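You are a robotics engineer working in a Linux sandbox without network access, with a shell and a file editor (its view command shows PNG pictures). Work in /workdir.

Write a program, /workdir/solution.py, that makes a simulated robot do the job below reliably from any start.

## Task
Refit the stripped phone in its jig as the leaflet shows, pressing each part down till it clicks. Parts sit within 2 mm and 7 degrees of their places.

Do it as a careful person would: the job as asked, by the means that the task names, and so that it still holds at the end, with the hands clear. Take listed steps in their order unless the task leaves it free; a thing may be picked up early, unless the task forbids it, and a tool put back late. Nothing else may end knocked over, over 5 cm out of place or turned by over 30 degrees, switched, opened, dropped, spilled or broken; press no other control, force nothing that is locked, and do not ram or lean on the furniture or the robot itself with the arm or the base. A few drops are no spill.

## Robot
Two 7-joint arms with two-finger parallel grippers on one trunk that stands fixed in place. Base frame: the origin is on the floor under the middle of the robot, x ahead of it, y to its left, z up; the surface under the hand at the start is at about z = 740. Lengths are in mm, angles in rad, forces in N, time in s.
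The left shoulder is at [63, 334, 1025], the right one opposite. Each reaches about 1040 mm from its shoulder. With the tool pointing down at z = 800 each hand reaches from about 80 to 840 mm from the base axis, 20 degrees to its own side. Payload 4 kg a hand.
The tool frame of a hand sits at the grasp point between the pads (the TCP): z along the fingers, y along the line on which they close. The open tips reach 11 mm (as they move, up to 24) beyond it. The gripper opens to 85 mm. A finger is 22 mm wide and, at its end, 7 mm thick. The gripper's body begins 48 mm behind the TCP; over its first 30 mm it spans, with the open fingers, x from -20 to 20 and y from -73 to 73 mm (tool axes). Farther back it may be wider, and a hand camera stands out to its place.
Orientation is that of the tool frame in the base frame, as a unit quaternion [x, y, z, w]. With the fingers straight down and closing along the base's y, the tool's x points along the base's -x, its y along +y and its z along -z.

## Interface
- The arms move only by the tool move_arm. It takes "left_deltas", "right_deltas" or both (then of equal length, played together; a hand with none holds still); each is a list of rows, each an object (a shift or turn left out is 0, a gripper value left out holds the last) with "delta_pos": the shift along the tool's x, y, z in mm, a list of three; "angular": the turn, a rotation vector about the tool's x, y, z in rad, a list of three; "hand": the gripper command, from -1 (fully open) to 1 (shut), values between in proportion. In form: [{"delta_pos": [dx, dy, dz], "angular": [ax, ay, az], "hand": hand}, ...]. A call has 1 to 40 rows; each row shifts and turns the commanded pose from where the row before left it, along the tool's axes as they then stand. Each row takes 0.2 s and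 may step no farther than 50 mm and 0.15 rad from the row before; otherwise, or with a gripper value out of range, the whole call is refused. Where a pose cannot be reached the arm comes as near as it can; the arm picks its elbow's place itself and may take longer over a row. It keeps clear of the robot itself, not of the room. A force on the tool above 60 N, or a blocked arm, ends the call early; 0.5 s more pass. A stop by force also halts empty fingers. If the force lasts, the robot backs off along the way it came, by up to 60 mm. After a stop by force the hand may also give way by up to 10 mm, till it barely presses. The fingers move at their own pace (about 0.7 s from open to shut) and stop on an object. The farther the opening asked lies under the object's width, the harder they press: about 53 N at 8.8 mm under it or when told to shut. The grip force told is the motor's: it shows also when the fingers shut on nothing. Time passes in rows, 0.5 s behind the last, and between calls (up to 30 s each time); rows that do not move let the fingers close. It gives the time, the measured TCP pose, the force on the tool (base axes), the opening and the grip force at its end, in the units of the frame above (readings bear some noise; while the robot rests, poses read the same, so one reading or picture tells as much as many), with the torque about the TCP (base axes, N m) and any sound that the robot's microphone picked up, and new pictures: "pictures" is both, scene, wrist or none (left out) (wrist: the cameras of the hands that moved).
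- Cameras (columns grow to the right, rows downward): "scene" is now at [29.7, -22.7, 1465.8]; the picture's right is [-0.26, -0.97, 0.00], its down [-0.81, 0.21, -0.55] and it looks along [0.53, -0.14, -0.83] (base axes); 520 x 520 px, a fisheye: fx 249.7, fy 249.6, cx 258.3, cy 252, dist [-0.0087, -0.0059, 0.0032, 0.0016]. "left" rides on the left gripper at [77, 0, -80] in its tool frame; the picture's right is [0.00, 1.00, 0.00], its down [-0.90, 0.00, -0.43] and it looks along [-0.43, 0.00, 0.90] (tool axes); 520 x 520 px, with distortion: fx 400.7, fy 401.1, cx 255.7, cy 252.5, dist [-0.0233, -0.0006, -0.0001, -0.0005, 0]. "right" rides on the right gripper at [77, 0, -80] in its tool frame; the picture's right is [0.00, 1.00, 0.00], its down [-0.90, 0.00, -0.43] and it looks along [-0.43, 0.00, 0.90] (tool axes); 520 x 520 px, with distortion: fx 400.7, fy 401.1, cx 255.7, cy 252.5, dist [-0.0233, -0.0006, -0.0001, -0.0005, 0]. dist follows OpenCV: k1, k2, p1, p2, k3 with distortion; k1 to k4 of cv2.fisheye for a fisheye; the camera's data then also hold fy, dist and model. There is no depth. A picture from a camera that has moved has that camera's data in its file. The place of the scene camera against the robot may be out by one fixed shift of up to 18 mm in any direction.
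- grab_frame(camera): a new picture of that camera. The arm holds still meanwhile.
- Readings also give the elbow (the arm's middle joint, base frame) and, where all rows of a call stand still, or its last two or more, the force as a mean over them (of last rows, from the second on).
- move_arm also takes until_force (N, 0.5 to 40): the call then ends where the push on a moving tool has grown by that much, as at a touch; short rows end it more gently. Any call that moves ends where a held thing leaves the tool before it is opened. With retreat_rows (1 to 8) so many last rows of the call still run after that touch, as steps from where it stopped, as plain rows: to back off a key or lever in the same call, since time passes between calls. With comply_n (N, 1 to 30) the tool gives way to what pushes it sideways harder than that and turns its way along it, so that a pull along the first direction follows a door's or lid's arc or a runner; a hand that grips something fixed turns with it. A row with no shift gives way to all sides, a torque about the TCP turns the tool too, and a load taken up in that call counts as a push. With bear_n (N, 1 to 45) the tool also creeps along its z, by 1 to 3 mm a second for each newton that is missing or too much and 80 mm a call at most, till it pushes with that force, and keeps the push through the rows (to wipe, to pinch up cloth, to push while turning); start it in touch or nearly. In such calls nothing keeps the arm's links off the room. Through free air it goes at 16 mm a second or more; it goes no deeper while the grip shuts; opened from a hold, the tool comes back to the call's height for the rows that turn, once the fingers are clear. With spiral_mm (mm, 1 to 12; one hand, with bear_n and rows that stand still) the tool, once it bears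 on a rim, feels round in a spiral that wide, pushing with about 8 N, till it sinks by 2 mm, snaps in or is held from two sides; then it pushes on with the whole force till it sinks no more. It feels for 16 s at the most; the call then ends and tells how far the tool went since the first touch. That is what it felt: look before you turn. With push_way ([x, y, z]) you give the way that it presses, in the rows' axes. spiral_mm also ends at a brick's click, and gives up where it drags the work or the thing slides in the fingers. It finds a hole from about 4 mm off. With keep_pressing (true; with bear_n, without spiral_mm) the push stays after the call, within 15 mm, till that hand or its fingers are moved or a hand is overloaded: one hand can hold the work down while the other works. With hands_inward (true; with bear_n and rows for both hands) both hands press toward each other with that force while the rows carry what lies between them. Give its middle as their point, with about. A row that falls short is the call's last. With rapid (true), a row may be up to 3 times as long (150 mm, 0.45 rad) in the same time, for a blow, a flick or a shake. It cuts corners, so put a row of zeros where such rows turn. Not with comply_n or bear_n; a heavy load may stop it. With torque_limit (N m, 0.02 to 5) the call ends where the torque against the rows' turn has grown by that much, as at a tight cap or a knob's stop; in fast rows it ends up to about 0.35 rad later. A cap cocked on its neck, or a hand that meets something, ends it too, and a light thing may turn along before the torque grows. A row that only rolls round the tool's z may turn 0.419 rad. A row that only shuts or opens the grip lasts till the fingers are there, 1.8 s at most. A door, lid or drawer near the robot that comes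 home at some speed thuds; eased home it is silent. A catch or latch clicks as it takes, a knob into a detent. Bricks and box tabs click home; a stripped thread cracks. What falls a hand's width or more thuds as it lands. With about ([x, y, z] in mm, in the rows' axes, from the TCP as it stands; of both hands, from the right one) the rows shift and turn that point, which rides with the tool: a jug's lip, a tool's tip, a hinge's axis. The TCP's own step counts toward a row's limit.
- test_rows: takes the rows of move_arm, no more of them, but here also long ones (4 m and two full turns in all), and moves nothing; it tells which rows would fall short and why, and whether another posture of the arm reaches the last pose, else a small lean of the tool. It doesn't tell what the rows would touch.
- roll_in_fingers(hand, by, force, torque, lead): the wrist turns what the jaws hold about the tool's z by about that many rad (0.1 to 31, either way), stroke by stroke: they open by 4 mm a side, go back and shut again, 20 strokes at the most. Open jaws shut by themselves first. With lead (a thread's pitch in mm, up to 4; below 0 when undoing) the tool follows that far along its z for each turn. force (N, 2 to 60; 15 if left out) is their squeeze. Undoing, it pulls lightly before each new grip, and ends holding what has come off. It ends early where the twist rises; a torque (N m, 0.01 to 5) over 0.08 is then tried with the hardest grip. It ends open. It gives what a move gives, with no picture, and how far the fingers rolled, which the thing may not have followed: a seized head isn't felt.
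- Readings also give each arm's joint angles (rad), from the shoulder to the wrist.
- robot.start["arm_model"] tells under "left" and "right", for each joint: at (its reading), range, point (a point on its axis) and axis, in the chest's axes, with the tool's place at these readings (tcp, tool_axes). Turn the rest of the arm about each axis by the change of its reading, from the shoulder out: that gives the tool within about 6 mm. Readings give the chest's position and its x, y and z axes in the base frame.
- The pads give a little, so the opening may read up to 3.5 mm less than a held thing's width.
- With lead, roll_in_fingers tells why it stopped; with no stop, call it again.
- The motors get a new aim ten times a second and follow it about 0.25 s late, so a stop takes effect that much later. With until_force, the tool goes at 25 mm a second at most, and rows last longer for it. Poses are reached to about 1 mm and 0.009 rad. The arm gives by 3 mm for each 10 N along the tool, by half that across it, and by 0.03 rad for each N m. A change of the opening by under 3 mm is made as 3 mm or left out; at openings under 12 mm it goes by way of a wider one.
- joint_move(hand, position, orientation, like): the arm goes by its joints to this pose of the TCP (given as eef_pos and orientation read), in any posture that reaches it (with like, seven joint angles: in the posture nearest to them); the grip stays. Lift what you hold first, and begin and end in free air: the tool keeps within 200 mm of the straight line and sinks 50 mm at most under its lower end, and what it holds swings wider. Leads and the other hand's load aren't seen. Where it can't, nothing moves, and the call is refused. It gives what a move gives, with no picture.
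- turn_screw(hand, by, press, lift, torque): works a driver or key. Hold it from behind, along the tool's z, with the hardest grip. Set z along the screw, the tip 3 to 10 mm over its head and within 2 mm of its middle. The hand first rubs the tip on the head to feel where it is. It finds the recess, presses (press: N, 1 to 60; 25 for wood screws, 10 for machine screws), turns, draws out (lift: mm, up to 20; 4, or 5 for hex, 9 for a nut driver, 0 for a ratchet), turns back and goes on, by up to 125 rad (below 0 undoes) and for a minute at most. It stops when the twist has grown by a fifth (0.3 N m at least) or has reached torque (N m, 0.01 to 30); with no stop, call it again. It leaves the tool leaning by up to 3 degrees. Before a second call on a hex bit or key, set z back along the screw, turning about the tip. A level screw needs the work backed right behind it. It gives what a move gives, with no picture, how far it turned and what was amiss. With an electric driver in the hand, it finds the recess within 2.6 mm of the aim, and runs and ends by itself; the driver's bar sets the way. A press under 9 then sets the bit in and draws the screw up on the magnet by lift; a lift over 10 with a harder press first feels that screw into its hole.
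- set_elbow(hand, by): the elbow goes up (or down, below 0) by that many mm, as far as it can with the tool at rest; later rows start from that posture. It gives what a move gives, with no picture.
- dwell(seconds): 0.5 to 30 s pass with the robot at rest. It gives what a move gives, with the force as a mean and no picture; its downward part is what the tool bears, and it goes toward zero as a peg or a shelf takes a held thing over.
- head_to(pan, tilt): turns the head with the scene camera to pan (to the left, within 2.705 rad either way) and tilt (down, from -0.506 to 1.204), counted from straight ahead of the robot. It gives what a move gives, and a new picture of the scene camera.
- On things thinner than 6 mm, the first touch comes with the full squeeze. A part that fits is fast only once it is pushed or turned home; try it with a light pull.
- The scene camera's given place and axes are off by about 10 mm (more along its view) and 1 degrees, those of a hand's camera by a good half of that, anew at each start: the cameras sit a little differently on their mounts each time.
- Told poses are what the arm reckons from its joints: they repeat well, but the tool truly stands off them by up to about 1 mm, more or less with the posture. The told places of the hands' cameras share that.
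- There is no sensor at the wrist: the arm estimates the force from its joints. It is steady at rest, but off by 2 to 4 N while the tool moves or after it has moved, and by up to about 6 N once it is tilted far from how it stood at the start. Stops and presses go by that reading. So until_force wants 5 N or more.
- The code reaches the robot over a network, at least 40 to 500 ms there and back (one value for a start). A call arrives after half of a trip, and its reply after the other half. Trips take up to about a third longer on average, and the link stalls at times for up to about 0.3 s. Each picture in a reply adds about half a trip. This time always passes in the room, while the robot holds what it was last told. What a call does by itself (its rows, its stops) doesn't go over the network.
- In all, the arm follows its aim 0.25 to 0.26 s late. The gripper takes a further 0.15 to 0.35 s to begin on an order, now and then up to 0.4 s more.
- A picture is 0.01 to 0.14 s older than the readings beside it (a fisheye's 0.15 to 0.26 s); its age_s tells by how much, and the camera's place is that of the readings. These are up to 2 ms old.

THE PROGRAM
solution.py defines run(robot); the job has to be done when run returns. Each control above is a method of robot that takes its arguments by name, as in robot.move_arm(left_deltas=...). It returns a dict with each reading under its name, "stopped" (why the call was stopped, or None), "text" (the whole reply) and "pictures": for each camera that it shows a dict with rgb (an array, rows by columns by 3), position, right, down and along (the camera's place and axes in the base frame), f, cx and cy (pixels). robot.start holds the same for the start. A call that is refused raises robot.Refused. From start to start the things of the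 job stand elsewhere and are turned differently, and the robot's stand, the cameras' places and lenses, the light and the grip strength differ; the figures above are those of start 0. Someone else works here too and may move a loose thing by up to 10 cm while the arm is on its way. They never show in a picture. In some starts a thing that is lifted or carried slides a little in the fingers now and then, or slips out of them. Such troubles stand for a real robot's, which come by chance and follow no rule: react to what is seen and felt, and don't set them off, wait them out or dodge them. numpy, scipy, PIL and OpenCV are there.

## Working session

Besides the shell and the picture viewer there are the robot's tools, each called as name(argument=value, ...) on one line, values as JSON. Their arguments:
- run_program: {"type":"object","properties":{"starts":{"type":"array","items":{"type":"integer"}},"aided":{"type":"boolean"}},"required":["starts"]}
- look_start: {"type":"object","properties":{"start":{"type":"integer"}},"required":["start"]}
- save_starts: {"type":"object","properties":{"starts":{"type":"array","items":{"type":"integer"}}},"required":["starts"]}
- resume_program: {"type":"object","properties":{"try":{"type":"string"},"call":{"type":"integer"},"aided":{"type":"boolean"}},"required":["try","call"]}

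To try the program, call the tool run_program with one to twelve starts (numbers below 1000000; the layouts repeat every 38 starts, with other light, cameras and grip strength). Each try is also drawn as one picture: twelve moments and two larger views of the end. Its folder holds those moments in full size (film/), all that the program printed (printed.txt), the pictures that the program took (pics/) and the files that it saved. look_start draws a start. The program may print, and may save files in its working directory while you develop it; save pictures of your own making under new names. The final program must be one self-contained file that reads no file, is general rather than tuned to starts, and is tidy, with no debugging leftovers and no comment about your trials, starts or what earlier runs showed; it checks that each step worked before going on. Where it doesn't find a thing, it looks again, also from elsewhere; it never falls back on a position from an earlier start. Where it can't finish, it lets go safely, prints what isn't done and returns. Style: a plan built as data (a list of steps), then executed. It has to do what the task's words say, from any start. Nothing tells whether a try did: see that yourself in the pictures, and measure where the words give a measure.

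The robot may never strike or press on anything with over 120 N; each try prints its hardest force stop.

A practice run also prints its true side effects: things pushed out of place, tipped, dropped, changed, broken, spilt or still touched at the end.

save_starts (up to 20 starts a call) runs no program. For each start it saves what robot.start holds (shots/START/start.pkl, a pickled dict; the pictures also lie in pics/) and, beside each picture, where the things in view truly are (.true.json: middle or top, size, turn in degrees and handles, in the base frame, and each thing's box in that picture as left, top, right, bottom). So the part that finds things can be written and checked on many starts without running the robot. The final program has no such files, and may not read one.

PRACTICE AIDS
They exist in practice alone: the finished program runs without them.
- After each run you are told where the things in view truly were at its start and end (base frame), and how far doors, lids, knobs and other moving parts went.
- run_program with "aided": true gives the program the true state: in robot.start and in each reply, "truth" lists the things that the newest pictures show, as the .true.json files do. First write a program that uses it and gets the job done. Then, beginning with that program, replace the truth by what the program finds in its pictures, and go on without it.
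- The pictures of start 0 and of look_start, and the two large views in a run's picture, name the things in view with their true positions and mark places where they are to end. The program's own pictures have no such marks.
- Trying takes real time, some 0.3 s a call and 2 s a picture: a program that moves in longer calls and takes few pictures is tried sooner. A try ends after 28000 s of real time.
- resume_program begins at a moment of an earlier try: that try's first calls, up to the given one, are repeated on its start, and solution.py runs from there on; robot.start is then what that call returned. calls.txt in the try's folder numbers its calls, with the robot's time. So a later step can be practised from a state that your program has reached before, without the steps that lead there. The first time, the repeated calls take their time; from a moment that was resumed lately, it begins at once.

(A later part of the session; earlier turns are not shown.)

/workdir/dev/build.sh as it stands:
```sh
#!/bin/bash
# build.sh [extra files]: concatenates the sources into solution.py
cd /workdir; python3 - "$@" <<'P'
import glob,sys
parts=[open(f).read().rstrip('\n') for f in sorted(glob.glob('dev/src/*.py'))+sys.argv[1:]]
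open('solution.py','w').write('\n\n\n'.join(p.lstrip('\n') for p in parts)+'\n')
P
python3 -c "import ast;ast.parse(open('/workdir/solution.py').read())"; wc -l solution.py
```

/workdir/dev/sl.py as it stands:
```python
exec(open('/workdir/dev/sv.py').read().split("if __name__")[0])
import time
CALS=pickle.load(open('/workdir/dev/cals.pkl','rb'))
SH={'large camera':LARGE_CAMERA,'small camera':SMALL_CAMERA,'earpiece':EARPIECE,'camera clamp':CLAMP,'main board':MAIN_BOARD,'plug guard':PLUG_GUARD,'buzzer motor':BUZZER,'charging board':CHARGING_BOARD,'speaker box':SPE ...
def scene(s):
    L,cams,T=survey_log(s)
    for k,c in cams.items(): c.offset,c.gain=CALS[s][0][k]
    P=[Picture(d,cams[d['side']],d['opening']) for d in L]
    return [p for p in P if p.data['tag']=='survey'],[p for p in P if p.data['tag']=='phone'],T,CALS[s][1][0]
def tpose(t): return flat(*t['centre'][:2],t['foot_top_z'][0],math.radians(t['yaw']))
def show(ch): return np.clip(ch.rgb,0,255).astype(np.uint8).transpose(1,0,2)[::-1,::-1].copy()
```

```bash
cd /workdir; cat dev/src/40_moves.py dev/src/17_plan.py dev/src/30_arm.py
```

```text
# ---------------------------------------------------------------- choosing moves

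# A move begins with the tool at a pose and the fingers at an opening.  Its kind is "seat" or "aside" (take the part,
# which then is 'held' so in the tool, and put it in its pocket or, at that 'pitch', on the mat), "drag" or "push"
# (slide it by the 'shift' with shut fingers on it or behind it), "press" or "look".
Move = namedtuple("Move", "cost kind step arm tool opening grip held pitch shift", defaults=[None] * 4)

PITCHES = (0, 0.1, 0.2, 0.35, 0.5, 0.65, 0.8, -0.1, -0.2, -0.35, -0.5, -0.65)     # above 0 the camera swings up
STEEP_PITCHES = (1.0, 1.25, -0.8, -1.05)     # only for laying a part down so that it turns over
COMPASS = np.arange(24) * PI / 12


@lru_cache(maxsize=None)
def pitched(yaw, pitch):
    return pointing(yaw) @ pose(turn=(0, pitch, 0))


def finger_ends(opening, pitch, inset):
    """Takes a frame at the fingers' ends, near their lower corner if they are pitched, to the tool's."""
    return pose(((11 - inset) * np.clip(pitch / 0.2, -1, 1), 0, -tip_depth(opening)))


def grasps(step, place, relief, pitches, bold):
    """All ways (cost, tool, opening, grip, held) to take a part with the hand clear; bold ones get little of the part."""
    for turn, grip in product(range(step.shape.symmetry), step.grips):
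        part = place @ flat(0, 0, 0, turn * 2 * PI / step.shape.symmetry)
        frame = part @ flat(grip.middle, 0, (grip.low + grip.high) / 2, grip.turn)
        spread = np.mgrid[-0.475:0.5:0.05, -0.5:0.6, -0.475:0.5:0.05].transpose(2, 1, 3, 0).reshape(2, -1, 3)
        faces = carry(frame, spread * (grip.length, grip.width, grip.high - grip.low))
        slope, yaw = math.asin(np.clip(frame[2, 1], -1, 1)), math.atan2(frame[1, 1], frame[0, 1]) - PI / 2
        if abs(slope) > 0.6:
            continue
        depth = tip_depth(grip.width)
        tips = [[(x, y * grip.width, depth) for x in (-11, 11)] for y in (-0.5, 0.5)]
        enough = min(30.0, grip.length * (grip.high - grip.low - 2.1))
        plays, margin, least = ((6, 3), 0.2, 2.0) if bold else ((9, 5), 0.6, min(8.0, 0.6 * enough))
        rolls = (0, slope / 2, slope) if abs(slope) > 0.07 else (0, 0.07, -0.07) if grip.width < 13 and len(pitches) > 1 else (0,)
        for roll, flip, pitch, slide in product(rolls, (0, PI), pitches, (0, -3, 3, -6, 6, -10, 10, -14, 14)):
            level = flat(*frame[:3, 3], yaw)
            tool = level @ pose((slide, 0, 0), (roll, 0, 0)) @ pitched(flip, pitch) @ finger_ends(grip.width, pitch, 4)
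            tool = raised(tool, (np.sort(faces[..., 2].min(1)) + margin - np.sort(carry(tool, tips)[..., 2].min(1))).min())
            squared = level @ pose(turn=(roll - slope, 0, 0)) @ inverse(level) @ part
            for play in plays:
                clear = raised(tool, max(0, relief.lift(carry(tool, hand_skin(grip.width, play))) + margin))
                x, _, z = carry(inverse(clear), faces).T
                area = ((abs(x) < 10) & (z < depth - 1.3)).mean(0).min() * grip.length * (grip.high - grip.low)
                if area > least:
                    cost = 3 * abs(pitch) + 6 * abs(roll - slope) + 0.08 * abs(slide) + 0.15 * (9 - play)
                    cost += 0.6 * (grip.width < 8) + 1.5 * (grip.length < 5) + 3 * max(0, 1 - area / enough)
                    yield cost + bold * (3 + 6 / area), clear, grip.width + play, grip, inverse(clear) @ squared


@lru_cache(maxsize=None)
def hand_bottom(opening, pitch):
    """The height of the hand's lowest point, counted from the TCP."""
    return carry(pitched(0, pitch), hand_skin(opening, 0))[:, 2].min()


def laying(shape, grip, held, overturned):
    """The pitch at which to lay a held part down so that it comes to lie flat or, if overturned, at least on its side.

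    Gives what speaks against it, and the pitch."""
    falls_back = PI / 2 + math.atan2(shape.height, shape.size[int(grip.turn != 0)]) - 0.2
    options = []
    for pitch in PITCHES + STEEP_PITCHES:
        place = pitched(0, pitch) @ held
        heights, tilt = carry(place, shape.solids.vertices)[..., 2], tilt_of(place)
        cost = 2 * abs(tilt - 1.2) + 14 * (tilt > falls_back) if overturned else 6 * tilt + 0.1 * np.ptp(heights)
        options.append((cost + abs(pitch) + 0.25 * max(0, heights.min() - hand_bottom(grip.width, pitch)), pitch))
    return min(options)


def effort(arm, tool):
    """The cost of getting the arm to a pose: infinite out of reach."""
    if not (arm.reaches(tool) and arm.reaches(raised(tool, 35))):
        return math.inf
    distance, _, roll = arm.wrist(tool)
    return max(0, distance - 660) / 80 + 3 * max(0, abs(roll) - 2.1) ** 2 + max(0, 330 - distance) / 80


def detour(arm, tool):
    """A small cost that keeps the choice with the arm and the posture of the last look."""
    return 0.4 * (norm(arm.aim[:3, 3] - tool[:3, 3]) > 150) + 0.4 * min(1, 3 * norm(turn_of(inverse(arm.aim) @ tool)))


def taking_moves(bench, arms, step, place, relief, pitches=PITCHES, bold=False):
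    """The possible moves that take a part from that place to its seat or, dearer, lay it down nearer and flatter."""
    for cost, tool, opening, grip, held in grasps(step, place, relief, pitches, bold):
        costs = {arm: cost + effort(arm, tool) for arm in arms}
        if min(costs.values()) == math.inf:
            continue
        at_seat = raised(bench.seat(step), PROUD) @ inverse(held)
        drop = relief.lift(carry(at_seat, hand_skin(grip.width, 4))) + 0.3
        swing = abs(wrap(yaw_of(tool @ held) - yaw_of(bench.phone)))
        righting, pitch = laying(step.shape, grip, held, tilt_of(place) > 2.2)
        for arm, cost in costs.items():
            move = Move(cost + detour(arm, tool), "aside", step, arm, tool, opening, grip, held, pitch)
            yield move._replace(cost=move.cost + 4 + righting)
            if tilt_of(place) < 0.07 and drop < step.drop and grip.length > 5 and not bold:
                yield move._replace(kind="seat", cost=move.cost + effort(arm, at_seat) + 0.5 * max(drop, 0) + 0.3 * swing)


def free_ways(bench, shape, place):
    """Level directions, each with how far a part can go in it before it meets anything new."""
    things, body = bench.supports + bench.others(shape), carry(place, shape.solids.skin(3))
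    body[:, 2] = np.maximum(body[:, 2] + 0.5, body[:, 2].min() + 1.5)
    for angle in COMPASS:
        way, met = np.array([math.cos(angle), math.sin(angle), 0]), math.inf
        for length in range(0, 170, 5):
            before, met = met, sum(other.solids.hold(carry(inverse(frame), body + length * way)).sum() for other, frame in things)
            if met > before:
                break
        yield way, length - 5


def slides(bench, arms, step, place, ends):
    """The possible moves that shift a part to one of the ends (cost, shift), with shut fingers on it or behind it."""
    shape, skin = step.shape, hand_skin(0, 0)
    own, relief = Relief([(shape, place)], -math.inf), bench.relief(without=[shape])
    floor = carry(place, shape.solids.vertices)[..., 2].min()
    level = floor + 1.4 * bench.over_phone(place)     # the phone's floor has low ribs
    top = carry(place, (step.grips[0].middle, 0, shape.height * (tilt_of(place) < 1.2)))

    def track(tool, shift):
        """How far the hand has to rise to be clear of other things all along the shift."""
        return max(relief.lift(carry(pose(share * shift) @ tool, skin)) for share in np.linspace(0, 1, int(norm(shift) / 8) + 2))

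    for yaw, pitch in product(COMPASS, PITCHES[:7]) if ends else []:
        ends_at = pitched(yaw, pitch) @ finger_ends(0, 4 * pitch, 0)
        on_top = raised(pose(top) @ ends_at, own.lift(carry(pose(top) @ ends_at, skin)))
        for cost, shift in ends if any(arm.reaches(on_top) for arm in arms) else []:
            way, heading, ways = shift / norm(shift), math.atan2(shift[1], shift[0]), []
            if floor < bench.table + 1 and track(on_top, shift) < -2.5:
                ways.append((0.5 + (abs(math.sin(tilt_of(place))) > 0.07), "drag", on_top, shift))
            for side in (0, -4, 4) if abs(wrap(yaw - heading, PI / 2)) < 0.1 else []:
                behind = (pose(carry(flat(*top[:2], level + 1, heading), (-back, side, 0))) @ ends_at for back in range(8, 150, 2))
                tool = pose(-2 * way) @ next(tool for tool in behind if own.lift(carry(tool, skin)) < 0)
                rise = max(0, track(tool, shift + 4 * way) + 1)
                bite = max(own.lift(carry(pose(length * way + rise * UP) @ tool, skin)) for length in (6, 12))
                if bite > 1.8 and relief.lift(carry(tool, skin)) < rise and (rise < 1 or norm(shift) < 35):
                    ways.append((0.05 * abs(side) + 2 / bite, "push", raised(tool, rise), shift + 4 * way))
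            for (extra, kind, tool, stroke), arm in product(ways, arms):
                reach = max(effort(arm, tool), effort(arm, pose(stroke) @ tool))
                yield Move(cost + extra + reach + detour(arm, tool) + pitch, kind, step, arm, tool, 35, shift=stroke)


def sliding_moves(bench, arms, step, limit):
    """The possible moves, cheaper than the limit, that slide a part into the open, where it is easy to take."""
    shape, relief = step.shape, bench.relief(without=[step.shape])
    place = lying = raised(bench.loose[shape], -bench.gap(shape, bench.loose[shape]))
    floor, things, ends = carry(place, shape.solids.vertices)[..., 2].min(), bench.supports + bench.others(shape), []
    if 0.07 < tilt_of(place) < 1.2:
        lying = flat(*place[:2, 3], floor, yaw_of(place))
    ideal = cost_of(taking_moves(bench, arms, step, pose((*(STAGE - place[:2, 3]), 0)) @ lying, Relief([], floor), (0,)))
    for way, free in free_ways(bench, shape, place) if ideal + 3 < limit else []:
        for length in (length for length in (15, 30, 50, 75, 100, 130, 160) if length <= free):
            end = pose(length * way) @ lying
            if abs(bench.underlay(shape, end, things, product((-4, 4), repeat=2))[1] - floor).max() < 1:
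                cost = cost_of(taking_moves(bench, arms, step, end, relief, (0,)))
                ends += [(2.5 + cost + length / 80, length * way)] * (cost + 3 < limit)
                if cost < ideal + 0.5:
                    break
    return slides(bench, arms, step, place, sorted(ends, key=lambda end: end[0])[:12])


def nudging_moves(bench, arms, step, cost):
    """The possible moves that shift a part a little, best downhill and into the open, so that it comes to lie otherwise."""
    place = bench.loose[step.shape]
    downhill = max((side * axis for side in (-1, 1) for axis in place[:3, :3].T), key=lambda axis: axis[2])
    return slides(bench, arms, step, place, [(cost + 1 - downhill @ way - min(free, 30) / 60, 10 * way)
                                             for way, free in free_ways(bench, step.shape, place) if free >= 5])


def clearing_moves(bench, arms, step, tried):
    """The possible moves that lay a part's neighbour aside; dear ones unless the part can then be taken."""
    place = bench.loose[step.shape]
    for other in PLAN:
        where = bench.loose.get(other.shape)
        room = math.inf if other is step or where is None else norm((where - place)[:2, 3]) - other.shape.size.max() / 2
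        if room < 50:
            then = cost_of(taking_moves(bench, arms, step, place, bench.relief(without=[step.shape, other.shape])), tried)
            extra = then - 1.5 if then < math.inf or room > 30 else 5 + room / 10
            for move in taking_moves(bench, arms, other, where, bench.relief(without=[other.shape])):
                if move.kind == "aside":
                    yield move._replace(cost=move.cost + extra)


def pressing_moves(bench, arms, step, press):
    """The possible ways to put the fingers' ends on a part that lies at its seat, and on nothing beside it."""
    spot = bench.seat(step) @ flat(press.x, press.y, step.shape.height, step.grips[0].turn)
    relief, skin = bench.relief(without=[step.shape]), hand_skin(press.opening, 0)
    for arm, flip, pitch, slide in product(arms, (0, PI), PITCHES, (0, -3.5, 3.5)):
        tool = spot @ pose((slide, 0, 0)) @ pitched(flip, pitch) @ finger_ends(press.opening, 4 * pitch, 0)
        cost = effort(arm, tool) + detour(arm, tool) + 8 * abs(pitch) + abs(slide) * (0.3 if pitch else 0.03)
        yield Move(cost + 3 * max(0, relief.lift(carry(tool, skin))), "press", step, arm, raised(tool, PROUD), step.grips[0].width + 9)


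def looking_moves(bench, arms, step):
    """The possible poses from which to look at a part for which there is no other move yet."""
    place, relief = bench.loose[step.shape], bench.relief()
    for arm, yaw, pitch, up in product(arms, COMPASS[::2], PITCHES[:7], (30, 60)):
        tool = pose(place[:3, 3] + up * UP) @ pitched(yaw, pitch) @ finger_ends(45, 0, 0)
        if relief.lift(carry(tool, hand_skin(45, 0))) < -3:
            yield Move(effort(arm, tool) + detour(arm, tool) + pitch + up / 100, "look", step, arm, tool, 45)


def akin(one, other):
    """Whether two moves do the same sort of thing to the same part at about the same place."""
    same = one.step is other.step and (one.kind == other.kind or bool(one.grip and other.grip))
    return same and norm((one.tool - other.tool)[:3, 3]) < 30


def alike(one, other):
    """Whether two moves put the same arm to the same part in about the same posture."""
    change = inverse(one.tool) @ other.tool
    return one.step is other.step and one.arm is other.arm and norm(change[:3, 3]) < 25 and norm(turn_of(change)) < 0.3


def cheapest(moves, tried=()):
    """The best of the moves; those akin to one that has been tried count as dearer, the more so in its posture."""
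    best = None
    for move in sorted((move for move in moves if move.cost < math.inf), key=lambda move: move.cost):
        if best is None or move.cost < best.cost:
            cost = move.cost + sum(1.5 + alike(move, old) for old in tried if akin(move, old))
            best = move._replace(cost=cost) if best is None or cost < best.cost else best
    return best


def cost_of(moves, tried=()):
    best = cheapest(moves, tried)
    return best.cost if best else math.inf
# ---------------------------------------------------------------- the plan

# Two opposite faces to hold a part by: turned about its z from closing along its y, they lie 'width' apart,
# are 'length' long about 'middle' and span the heights 'low' to 'high'.
Grip = namedtuple("Grip", "turn middle length width low high")
# Where to press, in the part's frame, and how far the fingers stand apart for it.
Press = namedtuple("Press", "x y opening")
# The seat is where the part's foot ends, in the phone's frame; 'drop' is from how high it may be let go there,
# and 'play' is how far off it may lie for a press to take it home.
Step = namedtuple("Step", "name shape seat grips presses drop play", defaults=[[Press(0, 0, 0)], 1.2, 1.5])

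PLAN = [
    Step("small camera", SMALL_CAMERA, (-43, 22, 0), [Grip(0, 0, 11.8, 11.8, 0, 4.8)]),
    Step("large camera", LARGE_CAMERA, (-60, 22, 0), [Grip(0, 0, 14.5, 14.5, 0, 5.6)]),
    Step("buzzer", BUZZER, (60, 3, 0), [Grip(0, 0, 17.8, 8.8, 0, 4.8), Grip(PI / 2, 0, 8.8, 17.8, 0, 4.8)]),
    Step("earpiece", EARPIECE, (-70.5, -13, 0), [Grip(0, 0, 6.9, 17.8, 0, 4.8), Grip(PI / 2, 0, 17.8, 6.9, 0, 4.8)]),
    Step("main board", MAIN_BOARD, (-45.5, -15, 0), [Grip(0, -8.7, 16.8, 34.5, 0.3, 4.3)], [Press(-3.5, 0, 0)]),
    Step("camera clamp", CLAMP, (-52.2, 22, 2.3), [Grip(0, 0, 33.7, 17.4, 0, 5.2), Grip(PI / 2, 0, 4.5, 47.2, 0, 5.2)],
         [Press(0, 0, 8)]),
    Step("speaker", SPEAKER, (60, 21.5, 0), [Grip(PI / 2, 0, 19.8, 23.8, 0, 5.4), Grip(0, 0, 23.8, 19.8, 0, 5.4)]),
    Step("charging board", CHARGING_BOARD, (60, -19, 0), [Grip(0, 7.2, 10.9, 25.4, 0.4, 4.2)], [Press(4, 0, 0)], drop=3.8),
    Step("battery", BATTERY, (9, 0, 0), [Grip(0, 0, 63.3, 53.6, 0, 5), Grip(PI / 2, 0, 53.6, 63.3, 0, 5)],
         [Press(0, 0, 0), Press(18, 0, 0), Press(-18, 0, 0)]),
    Step("ribbon", RIBBON, (10, -19, 1.6), [Grip(0, -44.1, 6.8, 11.8, 0, 4.4)], drop=2.5, play=0.75),
    Step("plug guard", PLUG_GUARD, (-34.2, -19, 1.9), [Grip(0, 0, 11, 18.5, 0, 5.2), Grip(PI / 2, 0, 18.5, 11, 0, 5.2)], drop=2.5),
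]
# Parts that are easy to tell, or may lie over others, are looked for first.
SEARCH_ORDER = [RIBBON, BATTERY, MAIN_BOARD, CLAMP, SPEAKER, CHARGING_BOARD, LARGE_CAMERA, SMALL_CAMERA, EARPIECE,
                BUZZER, PLUG_GUARD]

PROUD = 1.1       # how far a part that is set in stands above its seat till it is pressed
CLEAR = 14.0      # the height over the phone's floor at which the hand and its load travel
STAGE = np.array([510.0, 0.0])     # parts are laid down as near to this place as may be: both arms reach it well
PRESS_FORCES = (18, 24, 30, 35, 40, 44, 44)
MOST_MOVES, MOST_SEARCHES = 30, 4     # for one part
# ---------------------------------------------------------------- the arms

UPPER_ARM, FOREARM, WRIST = 421.0, 314.0, (0, 0, -310)
STIFFNESS = (3.0, 3.0, 1.3)     # the force for each mm by which the aim lies beyond a tool that bears on something


class Trouble(Exception):
    """A step that did not go as it should."""


def pointing(yaw, lean=(0, 0), at=(0, 0, 0)):
    """The tool with its fingers down, turned about the vertical and then leant about a level axis."""
    return pose(at, (*lean, 0)) @ flat(0, 0, 0, yaw) @ np.diag([-1.0, 1.0, -1.0, 1.0])


def bearing(tool):
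    """The yaw and the lean that 'pointing' needs to give this tool."""
    slant = max(math.hypot(*tool[:2, 2]), 1e-9)
    lean = np.array([tool[1, 2], -tool[0, 2]]) * math.atan2(slant, -tool[2, 2]) / slant
    return math.atan2(tool[1, 0] + tool[0, 1], tool[0, 0] - tool[1, 1]) + PI, lean


class Arm:
    def __init__(self, robot, side, sounds):
        self.robot, self.side, self.sign = robot, side, 1 if side == "right" else -1
        self.shoulder = np.add(robot.start["chest position"], (60, -330 * self.sign, 0))
        self.camera, self.sounds = Camera(), sounds
        self.read(robot.start)
        self.aim = self.tool

    def read(self, reply):
        self.tool = pose(reply[self.side + "_eef_pos"], Rotation.from_quat(reply[self.side + "_orientation"]).as_rotvec())
        self.opening, self.squeeze = reply[self.side + "_opening"], reply[self.side + "_grip_force"]
        self.joints, self.force = reply[self.side + "_joint angles"], np.array(reply[self.side + "_contact_force"])
        self.listen(reply)

    def listen(self, reply):
        for line in reply["text"].splitlines():
            if line.startswith("heard:"):
                self.sounds += [sound for sound in line[6:].replace(",", " ").split() if sound in ("snap", "pop")]

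    def wrist(self, tool):
        """How far the wrist stands from the shoulder, in which direction, and how far it has to roll."""
        offset = carry(tool, WRIST) - self.shoulder
        azimuth = math.atan2(offset[1], offset[0])
        return norm(offset), azimuth, wrap(bearing(tool)[0] - azimuth - PI)

    def reaches(self, tool):
        """Whether the arm gets to a pose with its elbow up and its wrist well bent."""
        distance, azimuth, roll = self.wrist(tool)
        if not (250 < distance < 728 and abs(roll) < 2.75):
            return False
        rise = math.asin((carry(tool, WRIST)[2] - self.shoulder[2]) / distance)
        forearm = rise - math.acos((FOREARM ** 2 + distance ** 2 - UPPER_ARM ** 2) / (2 * FOREARM * distance))
        fingers = math.atan2(tool[2, 2], tool[0, 2] * math.cos(azimuth) + tool[1, 2] * math.sin(azimuth))
        return 0.25 < forearm - fingers < 1.9

    @property
    def strayed(self):
        """Whether the elbow has crept sideways, as it does in the course of many moves."""
        return not 0.05 < self.joints[2] + 0.2 * self.sign * self.wrist(self.tool)[2] < 0.9

    def path(self, start, goal, step=45.0):
        """Poses on the straight way between two poses; the wrist rolls within its range."""
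        ends = [np.r_[tool[:3, 3], sum(self.wrist(tool)[1:]) + PI, bearing(tool)[1]] for tool in (start, goal)]
        change = ends[1] - ends[0]
        count = max(1, math.ceil(norm(change[:3]) / step), math.ceil(norm(change[3:]) / 0.13))
        return [pointing(p[3], p[4:], p[:3]) for p in np.linspace(*ends, count + 1)[1:]]

    def rows(self, goals, step):
        """The rows that take the aim through the poses in turn."""
        rows = []
        for goal in goals:
            for waypoint in self.path(self.aim, goal, step):
                change, self.aim = inverse(self.aim) @ waypoint, waypoint
                rows.append({"delta_pos": change[:3, 3].tolist(), "angular": turn_of(change).tolist()})
        return rows

    def play(self, rows, **guard):
        """Run the rows; gives why they ended early, if they did."""
        for first in range(0, len(rows), 40):
            reply = self.robot.move_arm(**{self.side + "_deltas": rows[first:first + 40]}, **guard)
            self.read(reply)
            if reply["stopped"] or "out of reach" in reply["text"]:
                self.aim = self.tool
                return reply["stopped"] or "out of reach"
        return None

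    def move(self, goal, step=45.0):
        """Go to a pose through free air."""
        stop = self.play(self.rows([goal], step) + [{}] * 2)
        if stop:
            raise Trouble(f"the {self.side} arm: {stop}")
        miss = inverse(self.aim) @ self.tool
        self.aim = self.aim @ pose(0.4 * miss[:3, 3], 0.4 * turn_of(miss))

    def settle(self, goal, within=(0.5, 0.5, 1.5)):
        """Go to a pose, and anew from a little higher while the arm comes to rest too far from it."""
        for attempt in range(4):
            if attempt or norm((self.aim - goal)[:3, 3]) < 3:
                self.move(raised(goal, 4))
            self.move(goal, step=15)
            if (abs(self.tool - goal)[:3, 3] < within).all():
                break

    def feel(self, force, *goals, step=1.6):
        """Go slowly through the poses till the push has grown by the force; gives whether it did."""
        return bool(self.play(self.rows(goals, step), until_force=force))

    def bear(self, force):
        """Push straight down with about this force; the aim also yields sideways, as a slanting push jams a part."""
        shift = (self.force - force * UP) / STIFFNESS
        inward = (self.shoulder - self.aim[:3, 3]) * (1, 1, 0)
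        self.play(self.rows([pose(shift - 0.15 * shift[2] * inward / norm(inward)) @ self.aim], 4) + [{}] * 3)

    def grip(self, opening):
        self.play([{"hand": float(np.clip(1 - opening / 42.5, -1, 1))}])
        self.play([{}] * 2)

    @property
    def rest(self):
        return pointing(PI, at=self.shoulder + (340, 0, -55))

    def swing(self, goal):
        """Go to a pose high over the table by the joints, which puts the elbow up and a little inward."""
        self.read(self.robot.joint_move(
            hand=self.side, position=goal[:3, 3].tolist(), orientation=Rotation.from_matrix(goal[:3, :3]).as_quat().tolist(),
            like=[0.4, 0.3, 0.4, 1.9, 0, 0.8, 0]))
        self.aim = goal

    def look(self):
        reply = self.robot.grab_frame(camera=self.side)
        self.listen(reply)
        data = reply["pictures"][self.side]
        self.camera.drifts.append(data["position"] - carry(self.tool, CAMERA_MOUNT[:3, 3]))
        return Picture(data, self.camera, self.opening)


def viewing(eye, forward=0.0):
    """The tool pose that has its camera at the eye, looking down and by an angle forward."""
    return pose(eye, (0, -forward, 0)) @ flat(0, 0, 0, PI / 2) @ np.diag([-1.0, 1.0, -1.0, 1.0]) @ inverse(CAMERA_MOUNT)
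```

```bash
cd /workdir; cat dev/src/27_bench.py; cat dev/dbg.py dev/x_drop.py dev/sum.sh dev/pl.sh
```

```text
# ---------------------------------------------------------------- the table and what lies on it

class Relief:
    """The heights of things on the table, each grown by a millimetre."""
    CELL, CORNER, CELLS = 0.5, np.array([200.0, -600.0]), (1900, 2400)

    def __init__(self, things, table):
        self.table, self.heights = table, np.full(self.CELLS, table, np.float32)
        boxes = [box for shape, place in things for box in carry(place, shape.solids.vertices)]
        for box in sorted(boxes, key=lambda box: box[:, 2].max()):
            outline = cv2.convexHull(np.ascontiguousarray(self.cells(box)[:, ::-1]))
            cv2.fillConvexPoly(self.heights, outline, float(box[:, 2].max()))
        self.heights = cv2.dilate(self.heights, cv2.getStructuringElement(cv2.MORPH_ELLIPSE, (5, 5)))

    def cells(self, points):
        return np.clip((points[..., :2] - self.CORNER) / self.CELL + 0.5, 0, np.subtract(self.CELLS, 1)).astype(np.int32)

    def lift(self, points):
        """How far the points have to rise to be clear of everything."""
        cells = self.cells(points)
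        return float((self.heights[cells[..., 0], cells[..., 1]] - points[..., 2]).max())

    def free_spots(self, radius):
        """Places in front of the robot with bare mat for that radius around them."""
        room = cv2.distanceTransform((self.heights <= self.table + 0.5).astype(np.uint8), cv2.DIST_L2, 3) * self.CELL
        spots = np.mgrid[400:721:10.0, -400:401:10.0].reshape(2, -1).T
        return spots[room[tuple(self.cells(spots).T)] > radius]


class Bench:
    """What is known of the things on the table."""

    def __init__(self, phone):
        self.phone, self.table = phone, phone[2, 3] - 20
        self.room, self.stands, self.loose, self.leads, self.fitted = None, {}, {}, {}, []
        self.missed = {step.shape: [] for step in PLAN}     # where a close look did not show the part

    def seat(self, step):
        return self.phone @ pose(step.seat)

    @property
    def cover(self):
        """The things that may hide a part, as (shape, pose)."""
        leaflet = [(shape, place) for shape, place in self.stands.items() if shape is LEAFLET]
        return leaflet + list(self.loose.items()) + [(step.shape, self.seat(step)) for step in self.fitted]

    @property
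    def supports(self):
        return [(JIG, self.phone)] + list(self.stands.items())

    def relief(self, without=()):
        parts = [(shape, place) for shape, place in self.cover if shape not in (LEAFLET, *without)]
        return Relief(self.supports + parts, self.table)

    def others(self, shape):
        return [thing for thing in self.cover if thing[0] is not shape]

    def underlay(self, shape, place, things, shifts=((0, 0),)):
        """Points of a part, shifted each way, and the height of the table or of the things at each."""
        points = np.concatenate([carry(place, shape.solids.skin(4)) + (x, y, 0) for x, y in shifts])
        heights = np.full(len(points), self.table)
        for other, frame in things:
            if other is not LEAFLET and norm((frame - place)[:2, 3]) < 200:
                heights = np.maximum(heights, frame[2, 3] + other.top(carry(inverse(frame), points)[:, :2])[1])
        return points, heights

    def gap(self, shape, place):
        """How far a part stands over the surface that it seems to lie on."""
        points, heights = self.underlay(shape, place, self.supports)
        return min(np.unique(points[:, 2].min() - heights), key=abs)

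    def doubt(self, shape, place):
        """How much speaks against a part lying so: it may be sunk in, float, be overturned or lean on nothing."""
        slant = np.sort(abs(place[2, :3]))[1] > 1e-3
        if slant and norm(place[2, :2] * shape.size) < 2.5:
            return 1.0
        if any(step.shape is shape and (abs((self.seat(step) - place)[:3, 3]) < 4).all() for step in PLAN):
            return 0.12 * (tilt_of(place) > 0.01)
        things = self.supports + self.others(shape)
        core = carry(place, shape.paint[0] * (1, 1, 0) + UP * shape.height * (0.35 if tilt_of(place) > 2 else 0.65))
        sunk = np.any([other.solids.hold(carry(inverse(frame), core)) for other, frame in things], 0)
        points, heights = self.underlay(shape, place, things, product((-2, 2), repeat=2))
        if (sunk | ~self.room.hold(core)).mean() > 0.4 or (points[:, 2] - heights).min() > 6:
            return 1.0
        return 0.12 * (tilt_of(place) > 1.2) + 0.22 * (self.gap(shape, place) > 3) + slant * (0.03 if np.ptp(heights) > 1 else 0.12)

    def chart_stands(self, pictures):
        """Find the mat's extent, the leaflet and the two boards."""
        chart = Chart(pictures, flat(680, 0, self.table + 2), (720, 1200), 3.0)
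        mat = (chart.match("mat") > 0.5) & chart.seen
        x, y = (axis[mat.sum(index) > 0.25 * mat.sum(index).max()] for index, axis in enumerate(chart.axes))
        self.room = Boxes([(680 + x.min(), y.min(), self.table), (1200, y.max(), 1000)])
        self.stands = {}
        score, foot = chart.spot(LEAFLET_FOOT, yaws=np.arange(-0.6, 0.6, 0.012) - PI / 2)[0]
        if score > 1.1:
            self.stands[LEAFLET] = flat(*foot[:2, 3], self.table, yaw_of(foot))
        for board in (GREY_BOARD, BEIGE_BOARD):
            score, place = chart.spot(board)[0]
            if score > 1.1:
                start = flat(*place[:2, 3], self.table, yaw_of(place))
                self.stands[board] = fit_shape(pictures, board, start, [3, 3, 0.01, 1e-5, 1e-5, 0.05], self.cover).place

    def chart_parts(self, pictures, shapes, screens=()):
        """List the likely places of these parts: first as lying flat, then those that are left as lying anyhow."""
        self.loose = {shape: place for shape, place in self.loose.items() if shape not in shapes}
        for anyhow in (False, True):
            sought = [shape for shape in SEARCH_ORDER if shape in shapes and shape not in self.loose]
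            for shape, spots in self.spots(pictures, sought, screens).items():
                finds = self.sift(shape, spots, pictures if anyhow else [], [*self.cover, *screens])
                finds = distinct(sorted(finds, key=lambda find: -find.score))
                self.leads[shape] = [find for find, least in zip(finds, (0.2, 0.3, 0.35)) if find.score > least]
                if anyhow or best_of(finds).score > SURE:
                    self.next_lead(shape)

    def spots(self, pictures, shapes, screens):
        """For each part, the places (score, pose, picture) that look most like it, but for those behind screens."""
        spots = {shape: [] for shape in shapes}
        for picture in pictures if shapes else []:
            frame, level = picture.frame, self.table + 10
            middle = frame[:3, 3] + frame[:3, 2] * (level - frame[2, 3]) / frame[2, 2]
            fine, coarse = (Chart([picture], flat(middle[0] + 20, middle[1], level), (380, 360), cell, [*self.cover, *screens])
                            for cell in (1.25, 2.5))
            for shape in shapes:
                spots[shape] += [(*spot, picture) for spot in (coarse if shape.size.max() > 25 else fine).spot(shape, 6)]
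        return spots

    def sift(self, shape, spots, pictures, cover):
        """Fit the part to the best spots; while no fit is sure, measure it there and at the pedestals in the pictures."""
        def doubt(place):
            return self.doubt(shape, place) + sum(0.2 * (norm((place - empty)[:2, 3]) < 12) for empty in self.missed[shape])

        finds = []
        for _, place, picture in sorted(spots, key=lambda spot: -spot[0]):
            if len(finds) < 50 and likeness(picture, shape, place, cover)[1] > 0.35:
                ray = place[:3, 3] - picture.frame[:3, 3]
                place = pose(-ray * (place[2, 3] - self.underlay(shape, place, self.supports)[1].max()) / ray[2]) @ place
                score, place = fit_shape([picture], shape, place, [2, 2, 0.01, 1e-5, 1e-5, 0.1], cover, (4, 3, 2, 1.5))
                finds += [Find(score - doubt(place), place)] if doubt(place) < 1 else []
        props = [Find(0, frame @ flat(*piece.outline.mean(0), piece.high - 3))
                 for board, frame in self.stands.items() if board is not LEAFLET for piece in board.pieces[1:]]
        for _, place in distinct(finds)[:8] + props:
            if best_of(finds).score < SURE:
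                views = sorted(pictures, key=lambda picture: norm((picture.frame - place)[:3, 3]))
                views = [picture for picture in views if likeness(picture, shape, place, cover)[1] > 0.35][:2]
                finds += [measure(views, shape, place, cover, doubt)] if views else []
        return finds

    def next_lead(self, shape):
        """Take the part to lie at the best place not yet looked at, if there is one."""
        self.loose.pop(shape, None)
        if self.leads[shape]:
            score, self.loose[shape] = self.leads[shape].pop(0)
            if score > SURE:
                self.leads[shape] = []

    def miss(self, shape):
        """Note that a part is not where it was taken to lie."""
        self.missed[shape].append(self.loose[shape])
        self.next_lead(shape)

    def release(self, shape, place):
        """Note a part as let go at this pose, from where it tips flat and sinks onto what is under it."""
        if 0.1 < tilt_of(place) < 1.35:
            foot = min(carry(place, shape.solids.vertices).reshape(-1, 3), key=lambda corner: corner[2])
            axis = np.cross(place[:3, 2], UP)
            place = pose(foot, axis / norm(axis) * tilt_of(place)) @ pose(-foot) @ place
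        points, heights = self.underlay(shape, place, self.supports + self.others(shape))
        self.loose[shape] = raised(place, -max(0, (points[:, 2] - heights).min() - 2))

    def misfit(self, step, place):
        """How far a corner of a part, lying so, is off its seat along or across the phone."""
        offset = inverse(self.seat(step)) @ place
        corners = np.c_[[step.shape.low, step.shape.high, *step.shape.high * [(1, -1), (-1, 1)]], np.zeros(4)]
        return abs(carry(flat(*offset[:3, 3], wrap(yaw_of(offset), 2 * PI / step.shape.symmetry)), corners) - corners)[:, :2].max()

    def track_phone(self, picture, cover):
        """The phone's pose, by its own edges and those of the fitted parts: it has some play in its jig."""
        things = [(PHONE, np.eye(4))] + [(step.shape, pose(step.seat)) for step in self.fitted]
        start = flat(*self.phone[:2, 3], self.table + 20, yaw_of(self.phone))
        frame = inverse(picture.frame) @ start
        values, shares = adjust([(picture, shape) for shape, _ in things],
                                lambda values: [frame @ nudge(values) @ seat for _, seat in things],
                                [1.5, 1.5, 0.3, 1e-6, 1e-6, 0.015], (6, 4, 3, 2, 1.5), cover)
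        return start @ nudge(values) if shares.max() > 0.3 else self.phone

    def track_boards(self, pictures, near):
        """Follow the board near a place in close pictures: the boards are light and may have been shifted."""
        for board, place in self.stands.items():
            if board is not LEAFLET and norm((place - near)[:2, 3]) < 150:
                shifts = [flat(x, y, 0) for x, y in product((0, -9, 9), repeat=2)]
                finds = [fit_shape(pictures, board, place @ shift, [3, 3, 0.01, 1e-5, 1e-5, 0.03], self.cover, (14, 9, 6, 4, 2.5, 2))
                         for shift in shifts]
                score, found = max(finds, key=lambda find: find.score - 0.005 * norm((find.place - place)[:2, 3]))
                if score > 0.25:
                    self.stands[board] = found

    def over_phone(self, place):
        return (abs(carry(inverse(self.phone), place[:3, 3])[:2]) < (80, 40)).all()

    def observe(self, shape, pictures):
        """Measure a loose part and its neighbours in close pictures; gives whether the part is there."""
        guess = self.loose[shape]
        if self.over_phone(guess):
            self.phone = self.track_phone(pictures[-1], self.cover)
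            for picture in pictures[:-1]:
                picture.told = self.phone @ inverse(self.track_phone(picture, self.cover)) @ picture.told
        else:
            self.track_boards(pictures, guess)
        score, place = measure(pictures, shape, guess, self.others(shape), lambda place: self.doubt(shape, place))
        if score < 0.35:
            return False
        gap = self.gap(shape, place)
        if abs(gap) < 2.7 and not self.over_phone(place):
            ray = place[:3, 3] - np.mean([picture.frame[:3, 3] for picture in pictures], 0)
            place = pose(-0.8 * gap * ray / ray[2]) @ place
        self.loose[shape], self.leads[shape], self.missed[shape] = place, [], []
        for other, where in list(self.loose.items()):
            if other is not shape and norm((where - place)[:2, 3]) < other.size.max() / 2 + 50:
                score, where = fit_shape(pictures, other, where, [2, 2, 0.3, 1e-3, 1e-3, 0.05], self.cover)
                if score > 0.4:
                    self.loose[other] = where
        return True

    def observe_held(self, shape, held, picture):
        """Measure how a part sits in the fingers, and the phone under it; gives a find of the part's pose in the tool."""
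        tool = picture.frame @ picture.camera.fingers
        expected, size = tool @ held, shape.size.max() + 24
        chart = Chart([picture], expected @ pose(shape.face * UP), (size, size), max(0.5, size / 100))
        spots = [spot for _, spot in chart.spot(shape, 2, np.arange(-1, 2) * 0.04)]
        finds = [fit_shape([picture], shape, start, [1, 1, 0.03, 0.01, 0.01, 0.05], self.cover) for start in [expected] + spots]
        score, place = max(finds, key=lambda find: find.score - 0.03 * norm((find.place - expected)[:3, 3]))
        place = place if score > 0.22 else expected
        self.phone = self.track_phone(picture, self.cover + [(shape, place)])
        return Find(score, inverse(tool) @ place)


# ================================================================ development wrapper
import pickle, time
np.set_printoptions(precision=2, suppress=True, linewidth=200)
TRUE={'small camera':'small camera','large camera':'large camera','buzzer':'buzzer motor','earpiece':'earpiece','main board':'main board','camera clamp':'camera clamp','speaker':'speaker box','charging board':'charging board','battery':'flat battery pack','ribbon':'ribbon link','plug guard':'plug guard'}
STEP={s.shape:s for s in PLAN}; G={'n':0,'T':{},'log':[],'pic':0}
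def say(*a): print(f"[{G['n']}]",*a)
def P(p): return f"({p[0,3]:.1f},{p[1,3]:.1f},{p[2,3]:.1f} y{math.degrees(yaw_of(p)):.1f} t{math.degrees(tilt_of(p)):.0f})"
def TT(shape):
    t=G['T'].get(TRUE[STEP[shape].name]); return '' if not t else f"true({t['centre'][0]:.0f},{t['centre'][1]:.0f},{t['foot_top_z'][0]:.0f} y{t['yaw']:.0f} t{t['tilt']:.0f})"
def REL(b,shape,p):
    o=inverse(b.seat(STEP[shape]))@p
    return f"rel({o[0,3]:.2f},{o[1,3]:.2f},{o[2,3]:.2f} y{math.degrees(wrap(yaw_of(o),2*PI/shape.symmetry)):.1f} t{math.degrees(tilt_of(o)):.1f})" if norm(o[:2,3])<25 else ''
class Spy:
    def __init__(s,r): s.r=r; s.start=r.start; s.Refused=r.Refused; s.note(r.start)
    def note(s,r):
        for t in r.get('truth') or []: G['T'][t['name']]=t
    def __getattr__(s,n):
        def f(**k):
            r=getattr(s.r,n)(**k); G['n']+=1; s.note(r); h=[l for l in r['text'].split('\n') if l.startswith('heard') or 'reach' in l]
            if h or (r.get('stopped') and 'until_force' not in k): say('   ',n,[x[:60] for x in h],'' if 'as much as was asked' in (r.get('stopped') or '') else r.get('stopped'))
            G['last']=r; return r
        return f
def wrap_method(cls,name,after):
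    old=getattr(cls,name)
    def new(*a,**k):
        r=old(*a,**k); after(r,*a,**k); return r
    setattr(cls,name,new)
def state(b): return dict(phone=b.phone,table=b.table,loose={STEP[k].name:v for k,v in b.loose.items()},fitted=[s.name for s in b.fitted],stands={['GREY_BOARD','BEIGE_BOARD','LEAFLET'][[GREY_BOARD,BEIGE_BOARD,LEAFLET].index(k)]:v for k,v in b.stands.items()})
def rec(kind,b,pics,**k): G['log'].append(dict(kind=kind,n=G['n'],state=state(b),truth=dict(G['T']),pics=[(p.data,p.camera.offset,p.camera.gain,list(p.camera.drifts[:12]),p.opening) for p in pics],**k))
_measure=measure
def measure(pictures,shape,guess,cover,doubt):
    r=_measure(pictures,shape,guess,cover,doubt)
    if G.get('close'): say('  measure',STEP[shape].name,f'{r.score:.2f}',*((P(r.place),TT(shape),REL(G['F'].bench,shape,r.place)) if r.place is not None else ()))
    return r
_obs=Bench.observe
def _o(b,shape,pics):
    rec('observe',b,pics,name=STEP[shape].name); G['close']=1
    was=dict(b.stands)
    try: return _obs(b,shape,pics)
    finally:
        G['close']=0
        for k in was:
            if norm((was[k]-b.stands[k])[:2,3])>3: say('  board moved',(b.stands[k]-was[k])[:2,3].round(1))
Bench.observe=_o
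_oh=Bench.observe_held
def _h(b,shape,held,pic):
    rec('held',b,[pic],name=STEP[shape].name,held=held); R=_oh(b,shape,held,pic); r=R.place; d=r@inverse(held)
    say(f'  held {R.score:.2f} shift',r[:3,3]-held[:3,3],'turn',np.degrees(turn_of(d)).round(1),'phone',P(b.phone),TT(shape),'misfit %.2f'%b.misfit(STEP[shape],G['F'].active.tool@r)); return R
Bench.observe_held=_h
_cp=Bench.chart_parts
def _c(b,pics,shapes,screens=()):
    rec('survey',b,pics,shapes=[STEP[s].name for s in shapes],screens=len(screens)); say('survey',len(pics),'pictures'); _cp(b,pics,shapes,screens)
Bench.chart_parts=_c
_nl=Bench.next_lead
def _n(b,shape):
    L=list(b.leads[shape]); _nl(b,shape); say('  lead',STEP[shape].name,P(L[0].place) if L else None,TT(shape),*[f'{l.score:.2f}' for l in L])
Bench.next_lead=_n
def _show(m): return 'none' if m is None else f"{m.step.name} {m.kind} {m.arm.side} cost {m.cost:.2f} open {m.opening:.0f}"+(f" w {m.grip.width} put {m.pitch}" if m.grip else '')+(f" by {m.shift[:2].round()}" if m.shift is not None else '')+f" lean {norm(bearing(m.tool)[1]):.2f} at {m.tool[:3,3].round(1)} yaw {wrap(bearing(m.tool)[0]):.2f}"
wrap_method(Fitter,'choose',lambda r,f,s:say(' choose',_show(r)))
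_make=Fitter.make
def _m(f,m): say('MAKE',m.step.name,m.kind); _make(f,m); say('  after',TT(m.step.shape),P(f.bench.loose[m.step.shape]) if m.step.shape in f.bench.loose else '')
Fitter.make=_m
wrap_method(Arm,'bear',lambda r,a,force:say(f'    bear F{force}',a.tool[:3,3].round(1),'F',a.force))
wrap_method(Arm,'feel',lambda r,a,force,*g,**k:say(f'    feel F{force}',r,'miss',(a.tool-g[-1])[:3,3],'z %.1f'%a.tool[2,3]))
_grip=Arm.grip
def _g(a,o):
    was=a.opening; _grip(a,o)
    if o>0 and (a.squeeze>3 or G.get('pick') and o<was-7): say(f'    grip {o:.1f} -> {a.opening} {a.squeeze}N z {a.tool[2,3]:.1f}')
Arm.grip=_g
_pick=Fitter.pick
def _p(f,m):
    G['pick']=1
    try: return _pick(f,m)
    finally: G['pick']=0
Fitter.pick=_p
_init=Fitter.__init__
def _i(f,r): _init(f,r); G['F']=f
Fitter.__init__=_i
wrap_method(Fitter,'begin',lambda r,f:pickle.dump((state(f.bench),[(a.camera.offset,a.camera.gain,a.camera.drifts[:12]) for a in f.arms]),open('begin.pkl','wb')))
_run=run
def run(robot):
    try: _run(Spy(robot))
    finally: pickle.dump(G['log'],open('log.pkl','wb')); print('END'+' '*3000)
# experiment: drop, flip or misplace some parts on purpose, to practise the recovery
import random
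def _plan(robot):
    g=random.Random(int(robot.start['pictures']['scene']['rgb'].sum())); names=[s.name for s in PLAN]; g.shuffle(names)
    return g,dict(zip(names,['drop','drop','flip','off']))
_transfer=Fitter.transfer
def _t(f,move):
    mode=G['modes'].pop(move.step.name,None) if move.kind=='seat' else None
    if not mode: return _transfer(f,move)
    g,arm,b,st=G['g'],move.arm,f.bench,move.step; say('TRICK',mode,st.name)
    if mode=='flip':
        place=b.loose[st.shape]; r=b.relief(without=[st.shape])
        o=[(c+effort(arm,t),Move(0,'aside',st,arm,t,op,gr,h,1.25)) for bold in (False,True) for c,t,op,gr,h in grasps(st,place,r,(-0.65,),bold) if gr.length>5]
        o=[x for x in o if x[0]<99]
        if o: return _transfer(f,min(o,key=lambda x:x[0])[1])
    held=f.pick(move); f.heard=len(f.sounds); del b.loose[st.shape]; f.rise(arm)
    goal=raised(b.seat(st),PROUD)@inverse(held)
    if mode=='off':
        a=g.uniform(-PI,PI); goal=pose((2.5*math.cos(a),2.5*math.sin(a),0))@goal
        f.travel(arm,f.over(arm,goal)); arm.feel(6,raised(goal,-5))
    else:
        back=(arm.aim-goal)[:3,3]*(1,1,0); d=g.choice([g.uniform(0,25),g.uniform(25,90),g.uniform(25,90),norm(back)-g.uniform(0,10)])
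        f.travel(arm,f.over(arm,pose(back/norm(back)*min(d,norm(back)))@(goal if d<100 else flat(*goal[:3,3])@flat(*-arm.aim[:3,3])@arm.aim)))
    arm.grip(move.grip.width+5); b.release(st.shape,arm.tool@held); f.load=f.load[:0]; f.rise(arm); f.made.append(move)
Fitter.transfer=_t
_fit=Fitter.fit
def _f(f,step):
    try: _fit(f,step)
    except Unfinished as e:
        print('GAVE UP',e)
        if step.name in ('main board','charging board') or f.bench.over_phone(f.bench.loose.get(step.shape,np.eye(4))): raise
Fitter.fit=_f
MOST_MOVES=14
_run2=run
def run(robot):
    G['g'],G['modes']=_plan(robot); print(G['modes']); _run2(robot)
#!/bin/bash
# sum.sh RUN: per start, clicks and trouble lines
for d in /workdir/runs/$1_start*; do s=${d##*start}; echo "== $s (L$((s%38))) clicks $(grep -c 'clicked home' $d/printed.txt) moves $(grep -c 'MAKE' $d/printed.txt) surveys $(grep -c 'survey' $d/printed.txt) pops $(grep -c 'pop' $d/printed.txt) calls $(wc -l < $d/calls.txt) $(grep MAKE $d/printed.txt | awk '{print $NF}' | grep -v 'seat\|press' | sort | uniq -c | tr -s ' \n' ' ')"; grep -v "^\[\|^END\|clicked home" $d/printed.txt | uniq -c | sed 's/^ *//' | cut -c1-120; done
#!/bin/bash
# pl.sh dir [pattern to drop]
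grep -v "^END\|${2:-XXXX}" /workdir/runs/$1*/printed.txt | sed 's/^[^:]*printed.txt://; s/  */ /g' | cut -c1-165 | uniq
```

```bash
cd /workdir; time python3 dev/t_plan.py 0 8 26 2>&1 | cut -c1-170 | tail -40; dev/build.sh dev/dbg.py dev/x_drop.py; python3 -m pyflakes solution.py 2>&1 | head; free -m
```

```text
multiprocessing.pool.RemoteTraceback: 
"""
Traceback (most recent call last):
  File "/workdir/dev/t_plan.py", line 15, in work
    m=f.choose(st)
  File "/workdir/dev/src/50_work.py", line 155, in choose
    moves += [*sliding_moves(bench, arms, step, cost_of(moves, self.tried)), *clearing_moves(bench, arms, step, self.tried)]
               ~~~~~~~~~~~~~^^^^^^^^^^^^^^^^^^^^^^^^^^^^^^^^^^^^^^^^^^^^^^^
  File "/workdir/dev/src/40_moves.py", line 160, in sliding_moves
    ends += [(2.5 + cost + length / 80, length * way)] * (cost + 3 < limit)
            ~~~~~~~~~~~~~~~~~~~~~~~~~~~~~~~~~~~~~~~~~~~^~~~~~~~~~~~~~~~~~~~
TypeError: can't multiply sequence by non-int of type 'numpy.bool'
"""

The above exception was the direct cause of the following exception:

Traceback (most recent call last):
  File "/workdir/dev/t_plan.py", line 25, in <module>
    for l in Pool(2).imap(work,[int(a) for a in sys.argv[1:]] or range(38)): print(l)
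             ~~~~~~~~~~~~^^^^^^^^^^^^^^^^^^^^^^^^^^^^^^^^^^^^^^^^^^^^^^^^^^
TypeError: can't multiply sequence by non-int of type 'numpy.bool'
1886 solution.py
python3.13: No module named pyflakes
               total        used        free      shared  buff/cache   available
Mem:            3984         378        3411          13         431        3606
Swap:              0           0           0
real	0m6.516s
user	0m12.547s
sys	0m0.244s
```

```bash
cd /workdir; grep -n "\] \* (" dev/src/*.py | cut -c1-190; cat dev/ed.py; cat dev/t_plan.py
```

```text
dev/src/20_picture.py:47:        return np.stack([self.data["f"] * (x * bend + 2 * p1 * x * y + p2 * (r + 2 * x * x)) + self.data["cx"],
dev/src/20_picture.py:48:                         self.data["fy"] * (y * bend + p1 * (r + 2 * y * y) + 2 * p2 * x * y) + self.data["cy"]], -1)
dev/src/27_bench.py:80:        core = carry(place, shape.paint[0] * (1, 1, 0) + UP * shape.height * (0.35 if tilt_of(place) > 2 else 0.65))
dev/src/27_bench.py:120:            middle = frame[:3, 3] + frame[:3, 2] * (level - frame[2, 3]) / frame[2, 2]
dev/src/40_moves.py:160:                ends += [(2.5 + cost + length / 80, length * way)] * (cost + 3 < limit)
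dev/src/50_work.py:123:            bench.chart_parts(pictures, [step.shape for step in PLAN if step not in bench.fitted], [(JIG, bench.phone)] * (attempt % 2))
dev/src/50_work.py:195:            self.tried += [move] * (move.kind != "seat")
dev/src/50_work.py:262:        held = pose((inverse(arm.tool) @ raised(tool, higher))[:3, 3] * (1, 0, 1)) @ move.held
dev/src/50_work.py:337:        way = (arm.tool - start)[:3, 3] * (1, 1, 0)
def sub(f,a,b):
    import glob
    p=glob.glob('/workdir/dev/src/'+f+'*')[0]; s=open(p).read(); assert s.count(a)==1,(f,a,s.count(a)); open(p,'w').write(s.replace(a,b))
def between(f,a,b,new):
    import glob
    p=glob.glob('/workdir/dev/src/'+f+'*')[0]; s=open(p).read(); i=s.index(a); j=s.index(b,i) if b else len(s); open(p,'w').write(s[:i]+new+s[j:])
exec(open('/workdir/dev/sl.py').read())
import os
NAME={v:k for k,v in SH.items()}
class FakeRobot:
    start={'chest position':[0,0,1024.7],'text':''}
    for k in ('left','right'): start.update({k+'_eef_pos':[400,330 if k=='left' else -330,970],k+'_orientation':[1,0,0,0],k+'_opening':85,k+'_grip_force':0,k+'_contact_force':[0,0,0],k+'_joint angles':[0,0,.4,0,0,0,0]})
def truth_bench(s):
    L,c,T=survey_log(s); b=Bench(flat(*T['stripped phone']['centre'][:2],760,-PI/2))
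    b.stands={SH[n]:tpose(T[n]) for n in ('grey module board','beige module board')}; b.stands[LEAFLET]=tpose(T['refit leaflet'])@pose((0,-96.5,0))
    b.room=Boxes([(0,-900,b.table),(1200,900,1000)]); b.loose={st.shape:tpose(T[NAME[st.shape]]) for st in PLAN}; return b,T
def work(s):
    b,T=truth_bench(s); f=Fitter(FakeRobot); f.bench=b; o=[]; t0=time.time()
    for st in PLAN:
        if T[NAME[st.shape]]['tilt']<3:
            m=f.choose(st)
            if m is None: o.append(f'{st.name}: NONE')
            elif m.kind!='seat' or m.cost>3.5: o.append(f'{st.name[:8]}: {m.step.name if m.step is not st else ""} {m.kind} {m.arm.side[0]} {m.cost:.1f} lean {norm(bearing(m.tool)[1]):.2f} '+(f'p{m.opening-m.grip.width:.0f}' if m.grip else '' if m.shift is None else str(m.shift[:2].round())))
        m=cheapest(pressing_moves(b,f.arms,st,st.presses[0]))
        if m is None or m.cost>1.6 or os.environ.get('PR'): o.append(f'PRESS {st.name[:8]} '+('NONE' if m is None else f'{m.cost:.1f} {norm(bearing(m.tool)[1]):.2f} {carry(inverse(b.seat(st))@m.tool,(0,0,24))[:2].round(1)}'))
        del b.loose[st.shape]; b.fitted.append(st)
    return f'{s} {time.time()-t0:.0f}s '+' | '.join(o)
if __name__=='__main__':
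    from multiprocessing import Pool
    cv2.setNumThreads(1)
    for l in Pool(2).imap(work,[int(a) for a in sys.argv[1:]] or range(38)): print(l)
```

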